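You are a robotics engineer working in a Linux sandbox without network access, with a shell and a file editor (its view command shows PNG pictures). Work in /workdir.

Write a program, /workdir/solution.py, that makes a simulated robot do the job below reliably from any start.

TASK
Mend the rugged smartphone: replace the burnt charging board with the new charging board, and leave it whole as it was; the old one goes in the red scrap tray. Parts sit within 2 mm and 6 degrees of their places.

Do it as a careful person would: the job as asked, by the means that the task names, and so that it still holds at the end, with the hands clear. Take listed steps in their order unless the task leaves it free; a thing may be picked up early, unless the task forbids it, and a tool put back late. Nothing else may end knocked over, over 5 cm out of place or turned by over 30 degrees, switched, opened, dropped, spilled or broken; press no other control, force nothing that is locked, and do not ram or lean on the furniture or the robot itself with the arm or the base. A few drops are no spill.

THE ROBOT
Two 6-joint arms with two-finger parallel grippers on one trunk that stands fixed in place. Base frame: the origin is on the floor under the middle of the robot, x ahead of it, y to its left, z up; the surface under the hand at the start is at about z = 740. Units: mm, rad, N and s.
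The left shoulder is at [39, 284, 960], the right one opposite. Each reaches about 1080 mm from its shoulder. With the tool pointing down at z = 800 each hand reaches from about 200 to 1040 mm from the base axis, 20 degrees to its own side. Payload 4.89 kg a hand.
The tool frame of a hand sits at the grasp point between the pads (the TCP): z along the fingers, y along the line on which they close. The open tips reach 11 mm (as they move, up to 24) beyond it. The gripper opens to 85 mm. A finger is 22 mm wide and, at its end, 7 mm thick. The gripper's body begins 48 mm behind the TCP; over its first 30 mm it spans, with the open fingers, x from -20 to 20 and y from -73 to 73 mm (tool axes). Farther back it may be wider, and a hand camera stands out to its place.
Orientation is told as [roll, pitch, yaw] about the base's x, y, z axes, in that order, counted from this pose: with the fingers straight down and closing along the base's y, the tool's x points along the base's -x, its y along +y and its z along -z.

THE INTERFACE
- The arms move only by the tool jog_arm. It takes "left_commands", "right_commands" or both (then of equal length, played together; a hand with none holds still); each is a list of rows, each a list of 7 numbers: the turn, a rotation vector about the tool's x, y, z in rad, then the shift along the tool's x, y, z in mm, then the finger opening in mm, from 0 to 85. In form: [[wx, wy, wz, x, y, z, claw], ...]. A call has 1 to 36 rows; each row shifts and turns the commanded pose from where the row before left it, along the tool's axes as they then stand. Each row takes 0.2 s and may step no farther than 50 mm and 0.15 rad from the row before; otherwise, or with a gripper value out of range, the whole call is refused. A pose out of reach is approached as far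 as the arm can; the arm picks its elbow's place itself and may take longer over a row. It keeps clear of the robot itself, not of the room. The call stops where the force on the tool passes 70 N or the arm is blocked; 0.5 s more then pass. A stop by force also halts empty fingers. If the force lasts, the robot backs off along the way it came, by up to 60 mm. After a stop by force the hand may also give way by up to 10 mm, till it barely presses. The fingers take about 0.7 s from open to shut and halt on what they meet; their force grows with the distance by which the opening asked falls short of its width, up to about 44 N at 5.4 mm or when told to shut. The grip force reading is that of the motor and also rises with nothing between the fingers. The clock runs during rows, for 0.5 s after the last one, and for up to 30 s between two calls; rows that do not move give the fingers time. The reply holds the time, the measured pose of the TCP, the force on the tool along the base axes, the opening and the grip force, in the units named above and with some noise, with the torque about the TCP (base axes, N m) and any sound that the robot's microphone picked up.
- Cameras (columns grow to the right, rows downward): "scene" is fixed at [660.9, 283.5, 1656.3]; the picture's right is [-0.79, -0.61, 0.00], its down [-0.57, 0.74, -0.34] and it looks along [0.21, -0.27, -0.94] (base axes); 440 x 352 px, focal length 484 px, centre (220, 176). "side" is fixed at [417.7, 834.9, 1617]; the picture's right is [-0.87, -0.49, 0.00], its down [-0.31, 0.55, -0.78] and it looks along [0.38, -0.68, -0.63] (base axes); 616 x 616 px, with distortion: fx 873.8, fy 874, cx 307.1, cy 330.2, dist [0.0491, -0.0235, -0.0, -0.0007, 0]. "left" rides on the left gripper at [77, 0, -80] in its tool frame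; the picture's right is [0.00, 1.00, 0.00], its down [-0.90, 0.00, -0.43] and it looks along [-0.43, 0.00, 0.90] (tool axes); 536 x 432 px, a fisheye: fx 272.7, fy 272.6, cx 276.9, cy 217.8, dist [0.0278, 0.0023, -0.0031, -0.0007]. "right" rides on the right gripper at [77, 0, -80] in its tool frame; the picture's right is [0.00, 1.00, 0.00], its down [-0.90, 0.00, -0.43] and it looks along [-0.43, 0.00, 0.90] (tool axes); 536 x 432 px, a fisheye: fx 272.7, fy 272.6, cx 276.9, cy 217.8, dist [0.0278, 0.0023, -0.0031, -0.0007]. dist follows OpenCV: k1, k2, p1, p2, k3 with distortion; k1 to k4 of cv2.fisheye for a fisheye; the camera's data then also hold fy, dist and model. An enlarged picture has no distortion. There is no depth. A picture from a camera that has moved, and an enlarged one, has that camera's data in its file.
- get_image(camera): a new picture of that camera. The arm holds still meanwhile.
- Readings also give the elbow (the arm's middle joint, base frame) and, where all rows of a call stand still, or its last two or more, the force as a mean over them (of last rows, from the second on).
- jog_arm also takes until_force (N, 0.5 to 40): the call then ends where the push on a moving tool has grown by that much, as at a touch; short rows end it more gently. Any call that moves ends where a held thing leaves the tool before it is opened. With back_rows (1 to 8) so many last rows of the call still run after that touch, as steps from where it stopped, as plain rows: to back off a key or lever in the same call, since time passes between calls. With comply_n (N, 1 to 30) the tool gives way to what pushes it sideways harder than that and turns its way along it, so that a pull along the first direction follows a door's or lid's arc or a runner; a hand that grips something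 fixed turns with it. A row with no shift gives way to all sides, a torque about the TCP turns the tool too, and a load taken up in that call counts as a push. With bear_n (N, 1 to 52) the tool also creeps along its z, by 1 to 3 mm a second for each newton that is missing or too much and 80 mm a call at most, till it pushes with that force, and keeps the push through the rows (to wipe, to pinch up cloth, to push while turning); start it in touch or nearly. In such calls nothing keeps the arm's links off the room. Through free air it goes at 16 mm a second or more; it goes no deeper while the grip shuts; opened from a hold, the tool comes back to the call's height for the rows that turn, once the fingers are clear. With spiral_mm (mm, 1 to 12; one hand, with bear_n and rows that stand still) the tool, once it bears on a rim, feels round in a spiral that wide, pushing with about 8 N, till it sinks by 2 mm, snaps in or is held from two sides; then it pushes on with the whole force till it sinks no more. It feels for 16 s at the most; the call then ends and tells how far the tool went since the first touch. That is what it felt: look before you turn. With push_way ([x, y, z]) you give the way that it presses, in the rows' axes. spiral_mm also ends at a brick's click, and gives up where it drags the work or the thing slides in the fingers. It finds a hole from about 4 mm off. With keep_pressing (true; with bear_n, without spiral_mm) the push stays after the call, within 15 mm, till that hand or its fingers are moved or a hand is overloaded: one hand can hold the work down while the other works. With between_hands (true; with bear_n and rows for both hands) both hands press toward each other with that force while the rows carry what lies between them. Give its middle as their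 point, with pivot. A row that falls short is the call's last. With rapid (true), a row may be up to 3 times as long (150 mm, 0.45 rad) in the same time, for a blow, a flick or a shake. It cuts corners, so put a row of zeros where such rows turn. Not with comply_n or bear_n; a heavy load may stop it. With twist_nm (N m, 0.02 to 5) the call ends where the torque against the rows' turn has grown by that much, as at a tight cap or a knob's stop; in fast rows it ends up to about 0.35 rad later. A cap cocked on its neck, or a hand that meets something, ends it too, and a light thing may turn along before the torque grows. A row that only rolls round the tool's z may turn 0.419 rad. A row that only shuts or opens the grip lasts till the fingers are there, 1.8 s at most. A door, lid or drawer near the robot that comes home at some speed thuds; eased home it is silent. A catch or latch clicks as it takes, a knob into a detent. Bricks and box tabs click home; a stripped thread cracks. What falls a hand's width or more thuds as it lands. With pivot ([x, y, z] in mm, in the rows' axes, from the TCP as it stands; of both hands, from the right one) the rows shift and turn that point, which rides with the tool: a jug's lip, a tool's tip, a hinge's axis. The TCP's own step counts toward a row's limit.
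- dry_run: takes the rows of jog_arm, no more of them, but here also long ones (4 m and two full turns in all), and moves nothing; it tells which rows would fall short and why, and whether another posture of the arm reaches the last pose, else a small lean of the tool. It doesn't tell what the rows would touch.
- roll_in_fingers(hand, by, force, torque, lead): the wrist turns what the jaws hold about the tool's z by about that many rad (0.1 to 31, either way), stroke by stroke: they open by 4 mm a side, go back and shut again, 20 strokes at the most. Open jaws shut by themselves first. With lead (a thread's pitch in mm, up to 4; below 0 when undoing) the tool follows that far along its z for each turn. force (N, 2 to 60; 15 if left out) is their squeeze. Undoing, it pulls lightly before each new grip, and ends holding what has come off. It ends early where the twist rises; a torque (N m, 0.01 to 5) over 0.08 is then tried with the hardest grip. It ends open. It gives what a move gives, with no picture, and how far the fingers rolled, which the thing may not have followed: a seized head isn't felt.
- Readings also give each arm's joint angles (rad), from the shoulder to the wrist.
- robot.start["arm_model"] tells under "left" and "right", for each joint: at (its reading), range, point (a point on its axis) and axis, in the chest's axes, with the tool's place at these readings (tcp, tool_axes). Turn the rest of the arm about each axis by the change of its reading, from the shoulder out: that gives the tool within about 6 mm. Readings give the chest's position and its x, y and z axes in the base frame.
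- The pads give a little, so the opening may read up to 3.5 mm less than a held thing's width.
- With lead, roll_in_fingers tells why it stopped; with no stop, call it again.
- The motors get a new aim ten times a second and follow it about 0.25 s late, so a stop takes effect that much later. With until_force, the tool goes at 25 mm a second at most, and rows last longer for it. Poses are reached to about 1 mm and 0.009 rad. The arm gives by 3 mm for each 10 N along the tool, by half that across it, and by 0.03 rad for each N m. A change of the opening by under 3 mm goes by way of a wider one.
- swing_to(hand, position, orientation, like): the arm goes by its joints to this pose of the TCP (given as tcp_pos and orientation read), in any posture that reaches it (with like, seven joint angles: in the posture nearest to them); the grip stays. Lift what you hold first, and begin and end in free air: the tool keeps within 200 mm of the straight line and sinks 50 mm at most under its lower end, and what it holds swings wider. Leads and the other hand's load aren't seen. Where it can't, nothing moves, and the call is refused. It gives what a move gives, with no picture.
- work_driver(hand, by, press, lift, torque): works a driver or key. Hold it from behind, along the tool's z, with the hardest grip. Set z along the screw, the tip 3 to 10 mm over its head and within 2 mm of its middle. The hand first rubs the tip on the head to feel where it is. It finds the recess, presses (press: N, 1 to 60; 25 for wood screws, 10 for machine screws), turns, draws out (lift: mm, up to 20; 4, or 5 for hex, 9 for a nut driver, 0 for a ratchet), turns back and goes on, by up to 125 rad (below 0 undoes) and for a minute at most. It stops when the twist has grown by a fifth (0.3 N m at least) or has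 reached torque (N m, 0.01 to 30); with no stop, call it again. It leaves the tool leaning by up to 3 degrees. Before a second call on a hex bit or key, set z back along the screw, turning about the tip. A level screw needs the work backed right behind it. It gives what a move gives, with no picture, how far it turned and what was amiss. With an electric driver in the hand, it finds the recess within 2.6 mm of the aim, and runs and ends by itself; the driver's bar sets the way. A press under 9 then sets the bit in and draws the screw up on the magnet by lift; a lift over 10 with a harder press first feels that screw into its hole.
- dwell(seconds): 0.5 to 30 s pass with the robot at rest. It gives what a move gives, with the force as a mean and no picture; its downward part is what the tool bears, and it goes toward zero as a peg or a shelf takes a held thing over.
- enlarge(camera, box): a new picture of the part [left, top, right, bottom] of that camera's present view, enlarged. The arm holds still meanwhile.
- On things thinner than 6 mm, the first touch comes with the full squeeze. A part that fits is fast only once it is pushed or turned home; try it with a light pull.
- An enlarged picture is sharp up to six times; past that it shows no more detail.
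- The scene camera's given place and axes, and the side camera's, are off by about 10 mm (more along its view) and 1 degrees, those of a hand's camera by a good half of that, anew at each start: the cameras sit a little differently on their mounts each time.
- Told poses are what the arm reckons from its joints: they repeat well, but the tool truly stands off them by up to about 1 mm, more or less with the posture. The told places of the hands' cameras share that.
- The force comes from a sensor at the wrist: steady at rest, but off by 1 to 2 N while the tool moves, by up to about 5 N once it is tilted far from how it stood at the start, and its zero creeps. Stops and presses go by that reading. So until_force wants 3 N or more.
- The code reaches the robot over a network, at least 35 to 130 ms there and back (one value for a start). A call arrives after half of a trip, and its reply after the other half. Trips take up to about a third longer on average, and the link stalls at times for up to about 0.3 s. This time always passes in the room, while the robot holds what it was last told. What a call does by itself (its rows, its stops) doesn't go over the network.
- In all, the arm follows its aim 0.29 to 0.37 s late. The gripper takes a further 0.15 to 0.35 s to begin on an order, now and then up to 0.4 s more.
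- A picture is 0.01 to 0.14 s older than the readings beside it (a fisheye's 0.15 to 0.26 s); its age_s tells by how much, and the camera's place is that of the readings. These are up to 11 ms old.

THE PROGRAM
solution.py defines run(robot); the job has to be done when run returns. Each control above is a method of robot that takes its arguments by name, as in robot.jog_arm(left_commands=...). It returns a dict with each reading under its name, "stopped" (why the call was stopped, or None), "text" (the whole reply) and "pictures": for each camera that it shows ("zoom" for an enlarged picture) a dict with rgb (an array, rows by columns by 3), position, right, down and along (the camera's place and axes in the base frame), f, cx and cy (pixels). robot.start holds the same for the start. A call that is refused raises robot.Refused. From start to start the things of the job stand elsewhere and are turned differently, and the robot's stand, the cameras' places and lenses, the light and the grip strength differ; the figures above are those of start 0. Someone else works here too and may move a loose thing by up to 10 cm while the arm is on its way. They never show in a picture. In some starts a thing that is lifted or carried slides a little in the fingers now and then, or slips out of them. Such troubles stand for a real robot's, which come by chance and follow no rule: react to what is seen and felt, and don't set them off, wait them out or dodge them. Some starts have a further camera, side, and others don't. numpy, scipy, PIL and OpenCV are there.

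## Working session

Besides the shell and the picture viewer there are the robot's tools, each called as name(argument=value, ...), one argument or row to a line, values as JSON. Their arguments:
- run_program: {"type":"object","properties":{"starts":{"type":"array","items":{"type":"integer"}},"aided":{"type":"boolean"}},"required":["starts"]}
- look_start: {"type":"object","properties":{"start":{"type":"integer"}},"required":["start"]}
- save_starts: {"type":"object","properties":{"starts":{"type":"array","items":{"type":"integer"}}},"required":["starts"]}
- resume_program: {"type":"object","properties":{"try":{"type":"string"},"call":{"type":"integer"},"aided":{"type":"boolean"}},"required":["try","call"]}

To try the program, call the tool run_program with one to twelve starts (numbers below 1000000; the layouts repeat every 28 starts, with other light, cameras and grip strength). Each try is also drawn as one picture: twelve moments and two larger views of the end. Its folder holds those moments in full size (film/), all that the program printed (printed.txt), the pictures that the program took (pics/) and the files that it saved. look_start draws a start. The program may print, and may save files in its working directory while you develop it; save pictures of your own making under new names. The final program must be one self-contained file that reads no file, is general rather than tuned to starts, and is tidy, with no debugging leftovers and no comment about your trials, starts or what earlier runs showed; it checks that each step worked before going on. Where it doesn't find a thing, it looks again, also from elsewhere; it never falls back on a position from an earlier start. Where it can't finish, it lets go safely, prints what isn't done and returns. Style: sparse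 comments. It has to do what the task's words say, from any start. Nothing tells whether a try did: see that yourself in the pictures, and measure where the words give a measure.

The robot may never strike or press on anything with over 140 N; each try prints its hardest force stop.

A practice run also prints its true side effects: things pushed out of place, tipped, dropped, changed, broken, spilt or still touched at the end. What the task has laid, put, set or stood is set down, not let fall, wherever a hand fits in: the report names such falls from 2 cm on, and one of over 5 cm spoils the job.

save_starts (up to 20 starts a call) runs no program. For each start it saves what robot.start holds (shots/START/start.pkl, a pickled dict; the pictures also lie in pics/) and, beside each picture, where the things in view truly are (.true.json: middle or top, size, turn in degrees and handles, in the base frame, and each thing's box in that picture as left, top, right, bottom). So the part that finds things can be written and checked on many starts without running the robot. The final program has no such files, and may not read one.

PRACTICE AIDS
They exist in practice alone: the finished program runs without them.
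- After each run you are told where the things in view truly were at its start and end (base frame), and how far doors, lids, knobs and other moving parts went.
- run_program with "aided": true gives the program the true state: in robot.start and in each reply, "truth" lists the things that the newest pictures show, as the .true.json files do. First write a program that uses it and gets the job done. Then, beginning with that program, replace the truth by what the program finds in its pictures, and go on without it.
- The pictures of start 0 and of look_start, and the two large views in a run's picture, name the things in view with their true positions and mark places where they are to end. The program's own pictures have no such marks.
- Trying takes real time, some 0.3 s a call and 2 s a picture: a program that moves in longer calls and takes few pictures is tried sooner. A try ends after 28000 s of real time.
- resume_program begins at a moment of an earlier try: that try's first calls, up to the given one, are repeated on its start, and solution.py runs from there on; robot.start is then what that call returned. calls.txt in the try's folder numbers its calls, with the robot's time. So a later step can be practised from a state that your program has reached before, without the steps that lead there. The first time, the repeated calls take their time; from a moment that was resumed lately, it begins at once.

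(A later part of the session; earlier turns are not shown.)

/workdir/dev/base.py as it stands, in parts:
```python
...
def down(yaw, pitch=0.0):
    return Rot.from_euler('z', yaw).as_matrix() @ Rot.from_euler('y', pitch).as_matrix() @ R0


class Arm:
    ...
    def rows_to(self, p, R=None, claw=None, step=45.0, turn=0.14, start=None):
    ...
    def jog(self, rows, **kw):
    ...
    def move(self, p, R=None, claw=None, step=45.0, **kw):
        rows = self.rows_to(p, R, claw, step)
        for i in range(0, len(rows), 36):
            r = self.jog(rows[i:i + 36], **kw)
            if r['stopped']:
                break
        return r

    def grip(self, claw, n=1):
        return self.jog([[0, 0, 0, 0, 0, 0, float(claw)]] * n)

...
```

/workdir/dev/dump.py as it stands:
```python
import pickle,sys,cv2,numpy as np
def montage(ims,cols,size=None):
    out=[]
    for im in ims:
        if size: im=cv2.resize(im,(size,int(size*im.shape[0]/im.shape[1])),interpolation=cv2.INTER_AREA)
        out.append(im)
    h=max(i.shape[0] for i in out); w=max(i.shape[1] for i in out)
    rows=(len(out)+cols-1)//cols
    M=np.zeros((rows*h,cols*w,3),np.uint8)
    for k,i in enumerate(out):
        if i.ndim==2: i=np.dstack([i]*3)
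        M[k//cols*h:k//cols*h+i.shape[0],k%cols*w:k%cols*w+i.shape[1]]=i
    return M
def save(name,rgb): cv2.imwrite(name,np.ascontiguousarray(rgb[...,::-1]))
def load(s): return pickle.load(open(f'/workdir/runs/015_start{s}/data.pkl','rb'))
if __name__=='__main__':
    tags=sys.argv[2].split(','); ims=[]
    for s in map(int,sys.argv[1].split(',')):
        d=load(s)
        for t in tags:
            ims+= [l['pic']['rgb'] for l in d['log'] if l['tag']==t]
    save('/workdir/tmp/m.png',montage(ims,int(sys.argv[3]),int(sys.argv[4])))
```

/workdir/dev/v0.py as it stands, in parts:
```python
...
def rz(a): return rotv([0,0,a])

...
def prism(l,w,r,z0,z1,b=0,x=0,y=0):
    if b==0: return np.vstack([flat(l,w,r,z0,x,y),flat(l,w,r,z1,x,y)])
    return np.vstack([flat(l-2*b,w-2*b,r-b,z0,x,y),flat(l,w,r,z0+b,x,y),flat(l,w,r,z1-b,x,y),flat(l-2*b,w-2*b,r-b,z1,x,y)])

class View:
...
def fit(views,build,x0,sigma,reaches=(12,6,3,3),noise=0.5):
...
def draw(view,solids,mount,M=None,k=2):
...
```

```bash
cd /workdir; python3 -c "
import pickle,numpy as np,itertools
np.set_printoptions(linewidth=250,suppress=True)
L=pickle.load(open('runs/017_start0/data.pkl','rb'))
for tag,g in itertools.groupby(L,lambda l:l['tag']):
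    g=list(g); print(tag)
    P=np.array([l['p'] for l in g])-[787,100,850]; C=np.array([l['cp'] for l in g])-[787,100,850]; Q=np.round((np.array([l['q'] for l in g])-L[0]['q'])*1e3).astype(int)
    k={'y':1,'x':0,'z':2,'r':1,'p':0,'s':0}[tag[0]]
    print(' cmd',np.round(C[:,k],1))
    for i in range(3): print('  ','xyz'[i],np.round(P[:,i],1))
    for j in range(7):
        if Q[:,j].max()>Q[:,j].min(): print('   q',j,Q[:,j])
print(L[0]['q'])
"
```

```text
start
 cmd [-0.]
   x [0.1]
   y [-0.2]
   z [-0.4]
y+
 cmd [0.2 0.3 0.5 0.6 0.8 0.9 1.1 1.2 1.4 1.5 1.7 1.8 2.  2.1 2.3 2.4 2.6 2.7 2.9 3.  3.2 3.3 3.5 3.6]
   x [0.1 0.1 1.  1.  0.4 0.4 0.4 0.4 0.4 0.4 0.5 0.4 0.4 0.4 0.4 0.7 0.7 0.7 0.7 0.7 0.7 0.  0.  0. ]
   y [-0.2 -0.2  0.8  0.7  1.5  1.4  1.4  1.4  1.4  1.4  2.5  2.3  2.3  2.3  2.3  3.6  3.6  3.6  3.6  3.6  3.6  4.4  4.4  4.4]
   z [-0.4 -0.4 -0.1 -0.1 -0.3 -0.3 -0.3 -0.3 -0.3 -0.3 -0.4 -0.5 -0.5 -0.5 -0.5 -0.3 -0.3 -0.3 -0.3 -0.3 -0.3 -0.4 -0.4 -0.4]
   q 0 [ 0  0  0  0 -1 -1 -1 -1 -1 -1 -1 -1 -1 -1 -1 -3 -3 -3 -3 -3 -3 -5 -5 -5]
   q 1 [ 1  1  1  1  0  0  0  0  0  0 -2  0  0  0  0 -2 -2 -2 -2 -2 -2 -4 -4 -4]
   q 3 [ 0  0 -2 -2  2  2  2  2  2  2  3  3  3  3  3  5  5  5  5  5  5 10  9  9]
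   q 4 [ 0  0 -1 -1  2  0  0  0  0  0  2  2  2  2  2  2  2  2  2  2  2  5  4  4]
   q 6 [ 0  0 -1 -1 -1 -1 -1 -1 -1 -1 -3 -3 -3 -3 -3 -5 -5 -5 -5 -5 -5 -5 -5 -5]
y-
 cmd [3.5 3.3 3.2 3.  2.9 2.7 2.6 2.4 2.3 2.1 2.  1.8 1.7 1.5 1.4 1.2 1.1 0.9 0.8 0.6 0.5 0.3 0.2 0. ]
   x [0.  0.  0.  0.  0.6 0.6 0.6 0.6 0.6 0.6 0.4 0.4 0.4 0.4 0.4 0.4 0.4 0.5 0.6 0.6 0.6 0.2 0.3 0.3]
   y [4.4 4.4 4.4 4.4 3.9 3.9 3.9 3.9 3.9 3.9 2.3 2.3 2.3 2.3 2.3 2.3 2.3 1.3 1.4 1.4 1.4 0.4 0.6 0.6]
   z [-0.4 -0.4 -0.4 -0.4 -0.5 -0.5 -0.5 -0.5 -0.5 -0.5 -0.3 -0.3 -0.3 -0.3 -0.3 -0.3 -0.3 -0.3 -0.2 -0.2 -0.2 -0.4 -0.2 -0.3]
   q 0 [-5 -5 -5 -5 -3 -3 -3 -3 -3 -3 -1 -1 -1 -1 -1 -1 -1 -1 -1 -1 -1  0  0  0]
   q 1 [-4 -4 -4 -4 -2 -2 -2 -2 -2 -2  0  0  0  0  0  0  0  0  0  0  0  1  0  0]
   q 3 [9 9 9 9 5 5 5 5 5 5 3 3 3 3 3 3 3 2 2 2 2 0 0 0]
   q 4 [4 4 4 4 2 2 2 2 2 2 2 2 2 2 2 2 2 0 0 0 0 0 0 0]
   q 6 [-5 -5 -5 -5 -5 -5 -5 -5 -5 -5 -3 -3 -3 -3 -3 -3 -3 -1 -1 -1 -1  0  0  0]
x+
 cmd [0.1 0.3 0.4 0.6 0.7 0.9 1.  1.2 1.3 1.5 1.6 1.8 1.9 2.1 2.2 2.4]
   x [0.3 0.3 0.7 0.7 0.7 0.7 0.7 0.7 0.7 0.7 0.7 1.6 1.6 1.6 1.6 1.6]
   y [0.6 0.6 0.  0.2 0.2 0.2 0.2 0.2 0.2 0.2 0.2 0.1 0.1 0.1 0.1 0.1]
   z [-0.3 -0.3 -0.3 -0.2 -0.2 -0.2 -0.2 -0.2 -0.2 -0.2 -0.2 -0.2 -0.1 -0.1 -0.1 -0.1]
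   q 1 [0 0 1 1 1 1 1 1 1 1 1 3 3 3 3 3]
   q 3 [ 0  0 -2 -2 -2 -2 -2 -2 -2 -2 -2 -7 -5 -5 -5 -5]
   q 4 [ 0  0 -1 -1 -1 -1 -1 -1 -1 -1 -1 -3 -3 -3 -3 -3]
x-
 cmd [ 2.2  2.1  1.9  1.8  1.6  1.5  1.3  1.2  1.   0.9  0.7  0.6  0.4  0.3  0.1 -0. ]
   x [1.6 1.6 1.6 1.6 1.6 1.6 1.6 1.6 1.6 1.6 1.6 1.6 0.6 0.6 0.6 0.6]
   y [0.1 0.1 0.1 0.1 0.1 0.1 0.1 0.1 0.1 0.1 0.1 0.1 0.1 0.2 0.2 0.2]
   z [-0.1 -0.1 -0.1 -0.1 -0.1 -0.1 -0.1 -0.1 -0.1 -0.1 -0.1 -0.1  0.  -0.1 -0.1 -0.1]
   q 1 [3 3 3 3 3 3 3 3 3 3 3 3 1 1 1 1]
   q 3 [-5 -5 -5 -5 -5 -5 -5 -5 -5 -5 -5 -5 -2 -2 -2 -2]
   q 4 [-3 -3 -3 -3 -3 -3 -3 -3 -3 -3 -3 -3 -1 -1 -1 -1]
z-
 cmd [-0.2 -0.5 -0.7 -1.  -1.2 -1.5 -1.7 -2.  -2.2 -2.5 -2.7 -3.  -3.2 -3.5 -3.7 -4. ]
   x [0.6 0.6 0.6 0.9 0.9 0.9 0.9 0.9 1.  1.  1.  1.  1.  1.  0.9 0.9]
   y [0.2 0.2 0.2 0.3 0.3 0.3 0.3 0.3 0.1 0.1 0.1 0.1 0.1 0.3 0.3 0.3]
   z [-0.1 -0.1 -0.1 -1.3 -1.3 -1.3 -1.3 -1.3 -2.2 -2.2 -2.2 -2.2 -2.2 -3.  -3.1 -3.1]
   q 1 [1 1 1 3 3 3 3 3 3 3 3 3 3 5 5 5]
   q 3 [-2 -2 -2 -2 -2 -2 -2 -2  0  0  0  0  0  0  0  0]
   q 4 [-1 -1 -1  0  0  0  0  0  2  2  2  2  2  4  4  4]
r+
 cmd [0.1 0.2 0.4 0.5 0.6 0.7 0.8 1.  1.1 1.2 1.3 1.5]
   x [0.9 0.9 0.9 0.9 0.9 0.4 0.3 0.3 0.3 0.3 0.3 0.3]
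   y [0.3 0.3 0.3 0.3 0.3 0.7 0.5 0.5 0.5 0.5 0.5 0.5]
   z [-3.1 -3.1 -3.1 -3.1 -3.1 -3.  -3.1 -3.1 -3.1 -3.1 -3.1 -3.1]
   q 1 [5 5 5 5 5 3 3 3 3 3 3 3]
   q 3 [0 0 0 0 0 3 3 3 3 3 3 3]
   q 4 [4 4 4 4 4 5 5 5 5 5 5 5]
r-
 cmd [1.3 1.2 1.1 1.  0.8 0.7 0.6 0.5 0.4 0.2 0.1 0. ]
   x [0.3 0.3 0.3 0.3 0.3 0.3 0.3 0.3 0.3 0.3 0.3 0.3]
   y [0.5 0.5 0.5 0.5 0.5 0.5 0.5 0.5 0.5 0.5 0.5 0.5]
   z [-3.1 -3.1 -3.1 -3.1 -3.1 -3.1 -3.1 -3.1 -3.1 -3.1 -3.1 -3.1]
p+
 cmd [-0.1 -0.2 -0.4 -0.5 -0.6 -0.7 -0.8 -1.  -1.1 -1.2 -1.3 -1.5]
   x [ 0.3  0.3  0.3 -0.3 -0.4 -0.3 -0.4 -0.4 -0.4 -0.4 -0.4 -0.4]
   y [ 0.5  0.5  0.5 -0.1 -0.1 -0.1 -0.1 -0.1 -0.1 -0.1 -0.1 -0.1]
   z [-3.1 -3.1 -3.1 -3.2 -3.2 -3.2 -3.2 -3.2 -3.2 -3.2 -3.2 -3.2]
   q 1 [3 3 3 3 1 1 1 1 1 1 1 1]
   q 3 [3 3 3 5 5 5 5 5 5 5 5 5]
   q 4 [5 5 5 7 7 7 7 7 7 7 7 7]
p-
 cmd [-1.3 -1.2 -1.1 -1.  -0.8 -0.7 -0.6 -0.5 -0.4 -0.2 -0.1 -0. ]
   x [-0.4 -0.4 -0.4 -0.3 -0.4 -0.4 -0.4 -0.3 -0.4 -0.3  0.2  0.1]
   y [-0.1 -0.1 -0.1 -0.1 -0.1 -0.1 -0.1 -0.1 -0.1 -0.1  0.6  0.4]
   z [-3.2 -3.2 -3.2 -3.2 -3.2 -3.2 -3.2 -3.2 -3.2 -3.2 -3.3 -3.1]
   q 1 [1 1 1 1 1 1 1 1 1 1 3 3]
   q 3 [5 5 5 5 5 5 5 5 5 5 3 3]
   q 4 [7 7 7 7 7 7 7 7 7 7 5 5]
[0.244, 0.852, 0.0, 1.105, 1.958, 1.571, 0.244]
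```

```bash
cd /workdir; cat > dev/e3.py <<'E'

def run(robot):
    import pickle
    L = Arm(robot, 'left')
    X, Y = 787, 100
    log = []
    rng = np.random.default_rng(0)
    def rec(tag):
        log.append(dict(tag=tag, cp=L.cp.copy(), cR=L.cR.copy(), p=L.p.copy(), R=L.R.copy(), q=L.last['left_joint angles']))
    def via(*pts, step=45, **kw):
        rows, st = [], (L.cp, L.cR)
        for p in pts:
            rows += L.rows_to(p, start=st, step=step); st = (np.array(p, float), L.cR)
        L.jog(rows, **kw)
    C = np.array([X, Y, 850.])
    L.move(C, down(0)); L.grip(85); rec('start')
    for i in range(8):
        via(C + [0, 0, 4], C); rec('same')
    for i in range(20):
        p = C + [0, .15 * i, 0]
        via(p + [0, 0, 4], p); rec('ysweep')
    for i in range(20):
        p = C + [.15 * i, 0, 0]
        via(p + [0, 0, 4], p); rec('xsweep')
    for i in range(20):
        p = C + [0, 0, .15 * i]
        via(p + [0, 0, 4], p); rec('zsweep')
    for i in range(10):
        via(C + rng.normal(size=3) * 5, C); rec('rand')
    for i in range(10):
        p = C + [0, .15 * i, 0]
        via(p + [0, 0, 4], p, step=1, until_force=3); rec('yuntil')
    for i in range(12):
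        p = C + [0, .15 * i, 0]
        via(p, comply_n=2); rec('ycomply')
    for i in range(12):
        L.move(C + [0, 0, 4]); L.move(C, down(0.002 * i)); rec('yaw')
    pickle.dump(log, open('data.pkl', 'wb'))
E
cat dev/base.py dev/e3.py > solution.py
cat > dev/show3.py <<'E'
import pickle,numpy as np,itertools,sys
from scipy.spatial.transform import Rotation as Rot
np.set_printoptions(linewidth=250,suppress=True)
L=pickle.load(open(sys.argv[1],'rb'))
for tag,g in itertools.groupby(L,lambda l:l['tag']):
    g=list(g); print(tag)
    P=np.array([l['p'] for l in g])-[787,100,850]; C=np.array([l['cp'] for l in g])-[787,100,850]; Q=np.round((np.array([l['q'] for l in g])-L[0]['q'])*1e3).astype(int)
    for i in range(3):
        if np.ptp(C[:,i])>.1: print(' c','xyz'[i],np.round(C[:,i],1))
        print('  ','xyz'[i],np.round(P[:,i],1))
    W=np.array([Rot.from_matrix(l['R']@L[0]['cR'].T).as_rotvec() for l in g])*1e3
    for i in range(3):
        if np.ptp(W[:,i])>.5: print('   w',i,np.round(W[:,i]).astype(int))
E
```

```text
(no output)
```

run_program(
  starts=[0],
  aided=true,
)

```text
start 0: the program ran to its end; ended at 164 s after 126 calls; force stops 0; side effects: none; picture: runs/018_start0/film.png
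truly, at the start (base frame, mm): charging board middle [736.0, -25.0, 753.0], turned -55.0 degrees; back cover middle [787.0, 100.0, 774.0], turned -90.0 degrees; rugged phone frame middle [787.0, 100.0, 763.0], turned -90.0 degrees; camera module middle [828.0, 112.0, 768.0], turned -90.0 degrees; corner guard middle [847.0, 123.0, 774.0], turned -90.0 degrees; corner guard middle [847.0, 77.0, 774.0], turned -90.0 degrees; corner guard middle [727.0, 123.0, 774.0], turned -90.0 degrees; corner guard middle [727.0, 77.0, 774.0], turned -90.0 degrees; red scrap tray top [912.0, -70.0, 744.0], turned -90.0 degrees; spares rest middle [736.0, -25.0, 745.0], turned -55.0 degrees; yellow lead middle [681.0, -467.0, 742.0]; pin block middle [822.0, -90.0, 745.0], turned -90.0 degrees; cover rest middle [747.0, 345.0, 745.0], turned -90.0 degrees; yellow small plug middle [799.0, -444.0, 744.0], turned -90.0 degrees; yellow wide plug middle [799.0, -492.0, 744.0], turned -90.0 degrees
truly, at the end (base frame, mm): charging board middle [736.0, -25.0, 753.0], turned -55.0 degrees; back cover middle [787.0, 100.0, 774.0], turned -90.0 degrees; rugged phone frame middle [787.0, 100.0, 763.0], turned -90.0 degrees; camera module middle [828.0, 112.0, 768.0], turned -90.0 degrees; corner guard middle [847.0, 123.0, 774.0], turned -90.0 degrees; corner guard middle [847.0, 77.0, 774.0], turned -90.0 degrees; corner guard middle [727.0, 123.0, 774.0], turned -90.0 degrees; corner guard middle [727.0, 77.0, 774.0], turned -90.0 degrees; red scrap tray top [912.0, -70.0, 744.0], turned -90.0 degrees; spares rest middle [736.0, -25.0, 745.0], turned -55.0 degrees; pin block middle [822.0, -90.0, 745.0], turned -90.0 degrees; scrap tray middle [912.0, -70.0, 752.0], turned -90.0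 degrees; cover rest middle [747.0, 345.0, 745.0], turned -90.0 degrees; leaflet middle [1104.0, 49.0, 873.0], turned -98.0 degrees; yellow lead middle [681.0, -467.0, 742.0]; yellow small plug middle [799.0, -444.0, 744.0], turned -90.0 degrees
```

```bash
cd /workdir; python3 dev/show3.py runs/018_start0/data.pkl
```

```text
start
   x [0.1]
   y [-0.2]
   z [-0.4]
same
   x [0.1 0.1 0.  0.  0.  0.  0.  0.1]
   y [-0.1 -0.1 -0.1 -0.1  0.   0.   0.   0.3]
   z [ 0.3 -0.3 -0.1  0.1  0.3  0.1 -0.1  0. ]
ysweep
   x [ 0.1  0.1  0.1  0.5  0.5  0.4  0.4  0.4  1.2  1.2  0.9  0.8  0.8  0.7  0.6  0.6 -0.1 -0.1  0.3  0.4]
 c y [0.  0.2 0.3 0.5 0.6 0.8 0.9 1.  1.2 1.3 1.5 1.7 1.8 2.  2.1 2.2 2.4 2.5 2.7 2.8]
   y [0.3 0.3 0.3 0.8 0.7 0.7 0.7 0.8 1.5 1.5 2.  2.  2.  2.  2.  2.  2.8 2.9 3.1 3.2]
   z [ 0.1  0.3 -0.2 -0.4  0.   0.1  0.3 -0.3  0.3  0.4  0.1 -0.1  0.1  0.3  0.1  0.3  0.   0.1 -0.2 -0.1]
xsweep
 c x [0.  0.1 0.3 0.5 0.6 0.8 0.9 1.  1.2 1.4 1.5 1.6 1.8 2.  2.1 2.2 2.4 2.5 2.7 2.9]
   x [0.3 0.4 0.4 0.4 1.3 0.9 1.1 1.1 1.1 1.2 1.2 1.9 2.  2.  2.  2.4 2.3 2.3 2.2 2.3]
   y [0.1 0.2 0.2 0.3 0.9 0.7 0.1 0.4 0.4 0.2 0.2 0.2 0.1 0.2 0.2 0.6 0.4 0.4 0.4 0.4]
   z [ 0.1  0.2  0.3  0.   0.5 -0.3 -0.2  0.1  0.3  0.3  0.3 -0.3 -0.1  0.   0.  -0.4  0.3  0.4  0.1  0.2]
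zsweep
   x [ 0.3  0.3  0.2  0.2  0.2  0.2  0.2  0.2  0.3  0.3  0.2  0.2  0.  -0.1 -0.1 -0.1 -0.1 -0.1 -0.1 -0.1]
   y [0.1 0.  0.3 0.3 0.3 0.4 0.4 0.4 0.3 0.3 0.3 0.3 0.5 0.5 0.5 0.5 0.5 0.5 0.5 0.6]
 c z [0.  0.1 0.3 0.5 0.6 0.8 0.9 1.  1.2 1.4 1.5 1.6 1.8 2.  2.1 2.2 2.4 2.5 2.7 2.9]
   z [-0.2  0.   0.6  0.7  0.7  0.8  1.   1.1  1.1  1.2  1.   1.2  1.9  1.8  1.9  2.2  2.   2.2  2.4  2.6]
rand
   x [ 0.3  0.2  0.1 -0.4 -0.3 -0.1 -0.1  0.   0.1  0.1]
   y [0.2 0.3 0.4 0.5 0.  0.1 0.3 0.6 0.7 0.2]
   z [-0.7 -0.8 -0.3 -0.2 -0.5 -0.5 -0.8 -0.2 -0.1 -0.6]
yuntil
   x [ 0.1  0.1  0.   0.   0.  -0.1 -0.1 -0.1 -0.2 -0.2]
 c y [0.  0.2 0.3 0.5 0.6 0.8 0.9 1.  1.2 1.3]
   y [0.2 0.3 0.3 0.3 0.4 0.4 0.4 0.2 0.4 0.5]
   z [-0.5 -0.7 -0.5 -0.6 -0.6 -0.2 -0.6 -0.9 -0.2 -0.5]
ycomply
   x [-0.7 -0.6 -0.6 -0.6  0.3  0.3  0.3  0.3 -0.4 -0.4 -0.5 -0.4]
 c y [0.  0.2 0.3 0.5 0.6 0.8 0.9 1.  1.2 1.3 1.5 1.7]
   y [-0.9 -0.8 -0.8 -0.8 -0.1 -0.1 -0.1 -0.1  0.5  0.5  0.5  0.5]
   z [-0.5 -0.5 -0.5 -0.5 -0.7 -0.7 -0.7 -0.7 -0.5 -0.5 -0.5 -0.5]
yaw
   x [-0.5 -0.6 -0.5 -0.6 -0.6 -0.5 -0.4 -0.4 -0.3 -0.4 -0.4 -0.4]
   y [-1.  -0.9 -0.7 -0.9 -1.1 -1.  -0.9 -0.8 -1.1 -0.8 -0.9 -0.8]
   z [-0.4 -0.5 -0.6 -0.6 -0.4 -0.7 -0.7 -0.6 -0.7 -0.3 -0.3 -0.4]
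   w 2 [ 0  0  0  9  9  9  9  9 17 17 17 17]
```

```bash
cd /workdir
cd dev; cat > c2.py <<'E'
from v0 import *
np.set_printoptions(precision=3,suppress=True,linewidth=200)
corners=[(1,1),(1,-1),(-1,1),(-1,-1)]
for s in (3,9,15):
    d=pickle.load(open(f'/workdir/runs/016_start{s}/data.pkl','rb')); L={l['tag']:l for l in d['log']}; X,Y=d['X'],d['Y']
    tags=sorted(L,key=lambda t:t[-1] in 'ab')
    views=[View(L[t]['pic']) for t in tags]
    for v in views: v.f0=v.f.copy(); v.c0=v.c.copy()
    def build(x,vi):
        R=rz(x[9]); g=prism(x[10],x[10],x[11],772,781+x[13],x[12])
        views[vi].f=views[vi].f0*(1+x[16]); views[vi].c=views[vi].c0+x[17:19]
        return [((g+[cx*x[14],cy*x[15],0])@R.T+x[6:9],orange) for cx,cy in corners],x[:6]
    x0=[0]*6+[X,Y,0,0,15,5,0.3,0,60,23,0,0,0]
    x,sd,r,M=fit(views[:8],build,x0,[.02]*3+[8]*3+[5,5,0,.05,0,0,0,0,0,0,0,0,0],reaches=(30,20,10,6))
    x,sd,r,M=fit(views,build,x,[.02]*3+[8]*3+[5,5,3,.05,1,1,1,1,1,1,.01,1,1],reaches=(10,8,6,6,4,4,3,3,3,3))
    print(s,'rot mrad',x[:3]*1e3,'t',x[3:6],'ph',x[6:9]-[X,Y,0],x[9]*1e3,'shape',x[10:],'rms',np.median(abs(r))*1.48,len(r))
    out=[]
    for i,t in enumerate(tags):
        y,sd,r,_=fit([views[i]],build,x,[0]*6+[2,2]+[0]*11,reaches=(3,3))
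        out.append(f'{t}:({y[6]-x[6]:.2f},{y[7]-x[7]:.2f})')
    print('   ',' '.join(out))
    if s==15: save('/workdir/tmp/m.png',montage([draw(views[i],*build(x,i),M[i],2)[200:900] for i in (6,8,12,13)],2,800))
E
python3 c2.py
```

```text
3 rot mrad [ 1.963 -0.266 -1.04 ] t [ 2.956  2.619 -4.612] ph [ 0.216 -0.463  0.86 ] 1.3382221399219492 shape [14.937  4.997  0.291 -0.106 59.951 23.089 -0.008 -0.399 -0.441] rms 0.47644844319874713 1817
    y0:(-0.16,-0.22) y90:(-0.02,0.05) y-90:(0.03,0.02) low:(-0.03,-0.04) l:(-0.08,0.06) r:(0.04,0.03) lean:(0.09,-0.55) up:(-0.16,-0.09) y90a:(0.02,-0.02) y90b:(0.02,0.08) y-90a:(0.02,0.03) y-90b:(0.05,-0.09) lowa:(-0.01,0.00) lowb:(-0.25,-0.03)
9 rot mrad [0.766 2.133 2.825] t [8.751 1.525 1.114] ph [ 0.044 -0.245  0.002] 1.0125497324573642 shape [15.082  5.067  0.423  0.096 60.278 23.249  0.    -0.327  0.058] rms 0.3441167936578117 1881
    y0:(0.07,-0.04) y90:(-0.03,-0.08) y-90:(0.02,0.08) low:(-0.01,0.01) l:(0.20,-0.04) r:(0.16,-0.04) lean:(0.01,-0.05) up:(-0.09,-0.03) y90a:(-0.01,-0.01) y90b:(0.01,0.01) y-90a:(-0.00,0.02) y-90b:(-0.02,-0.03) lowa:(0.01,0.02) lowb:(0.52,0.05)
15 rot mrad [-6.607 10.114 15.676] t [6.737 2.678 6.526] ph [0.185 0.244 0.354] -0.2428358640117841 shape [15.991  5.491  0.487 -0.696 60.196 23.21  -0.003 -0.249 -0.599] rms 0.3629312531288219 1961
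    y0:(0.10,-0.44) y90:(-0.20,0.27) y-90:(0.32,-0.28) low:(0.27,-0.39) l:(0.39,0.02) r:(0.28,-0.33) lean:(-0.29,-0.54) up:(0.00,-0.26) y90a:(0.26,0.30) y90b:(-0.15,0.30) y-90a:(0.26,-0.23) y-90b:(0.32,0.18) lowa:(0.39,-0.35) lowb:(-0.11,-0.36)
```

View /workdir/tmp/m.png

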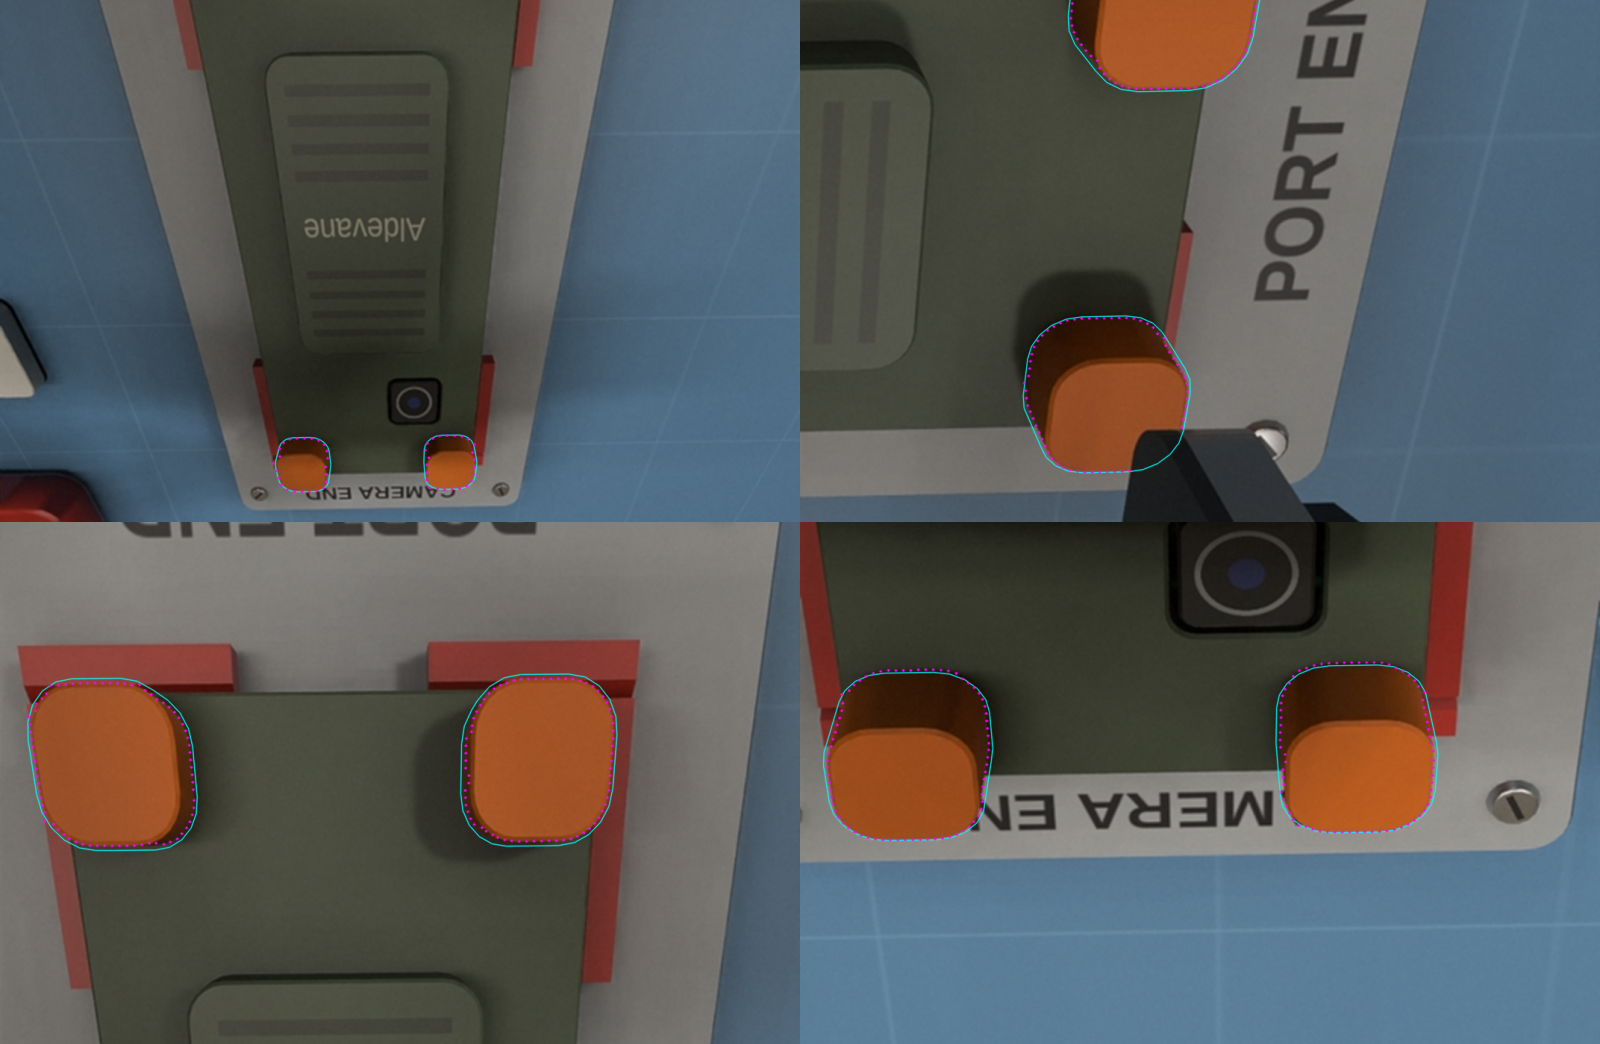

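```bash
cd /workdir; python3 -c "
import pickle,numpy as np
L=pickle.load(open('runs/017_start0/data.pkl','rb'))+pickle.load(open('runs/018_start0/data.pkl','rb'))
P=np.unique(np.array([l['p'] for l in L]),axis=0)
best=[]
for a in np.arange(0,180,2.5):
    for q in np.arange(0.6,1.6,0.025):
        u=P[:,0]*np.cos(np.radians(a))+P[:,1]*np.sin(np.radians(a))
        best.append((abs(np.exp(2j*np.pi*u/q).mean()),a,q))
best.sort(reverse=True); print(np.round(best[:8],2).tolist())
print([(round(q,2),round(abs(np.exp(2j*np.pi*P[:,2]/q).mean()),2)) for q in np.arange(.7,1.4,.05)])
import matplotlib; matplotlib.use('Agg'); import matplotlib.pyplot as plt
fig,ax=plt.subplots(1,2,figsize=(12,7))
for a,f in zip(ax,('017','018')):
    L=pickle.load(open(f'runs/{f}_start0/data.pkl','rb')); P=np.array([l['p'] for l in L]); a.plot(P[:,0]-787+np.random.randn(len(P))*.02,P[:,1]-100+np.random.randn(len(P))*.02,'.-',lw=.3); a.set_aspect(1); a.grid()
plt.savefig('tmp/m.png',dpi=80)
"; cat runs/018_start0/calls.txt | head -5
```

```text
[[0.5, 85.0, 1.58], [0.5, 85.0, 1.55], [0.5, 85.0, 1.53], [0.5, 87.5, 1.55], [0.5, 87.5, 1.58], [0.5, 87.5, 1.53], [0.5, 87.5, 1.5], [0.5, 82.5, 1.58]]
[(np.float64(0.7), np.float64(0.1)), (np.float64(0.75), np.float64(0.08)), (np.float64(0.8), np.float64(0.14)), (np.float64(0.85), np.float64(0.16)), (np.float64(0.9), np.float64(0.11)), (np.float64(0.95), np.float64(0.07)), (np.float64(1.0), np.float64(0.08)), (np.float64(1.05), np.float64(0.09)), (np.float64(1.1), np.float64(0.08)), (np.float64(1.15), np.float64(0.1)), (np.float64(1.2), np.float64(0.14)), (np.float64(1.25), np.float64(0.19)), (np.float64(1.3), np.float64(0.24)), (np.float64(1.35), np.float64(0.28))]
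1 2.4 s jog_arm
2 3.5 s jog_arm
3 4.7 s jog_arm
4 5.9 s jog_arm
5 7.2 s jog_armTraceback (most recent call last):
  File "<string>", line 12, in <module>
    import matplotlib; matplotlib.use('Agg'); import matplotlib.pyplot as plt
    ^^^^^^^^^^^^^^^^^
ModuleNotFoundError: No module named 'matplotlib'
```

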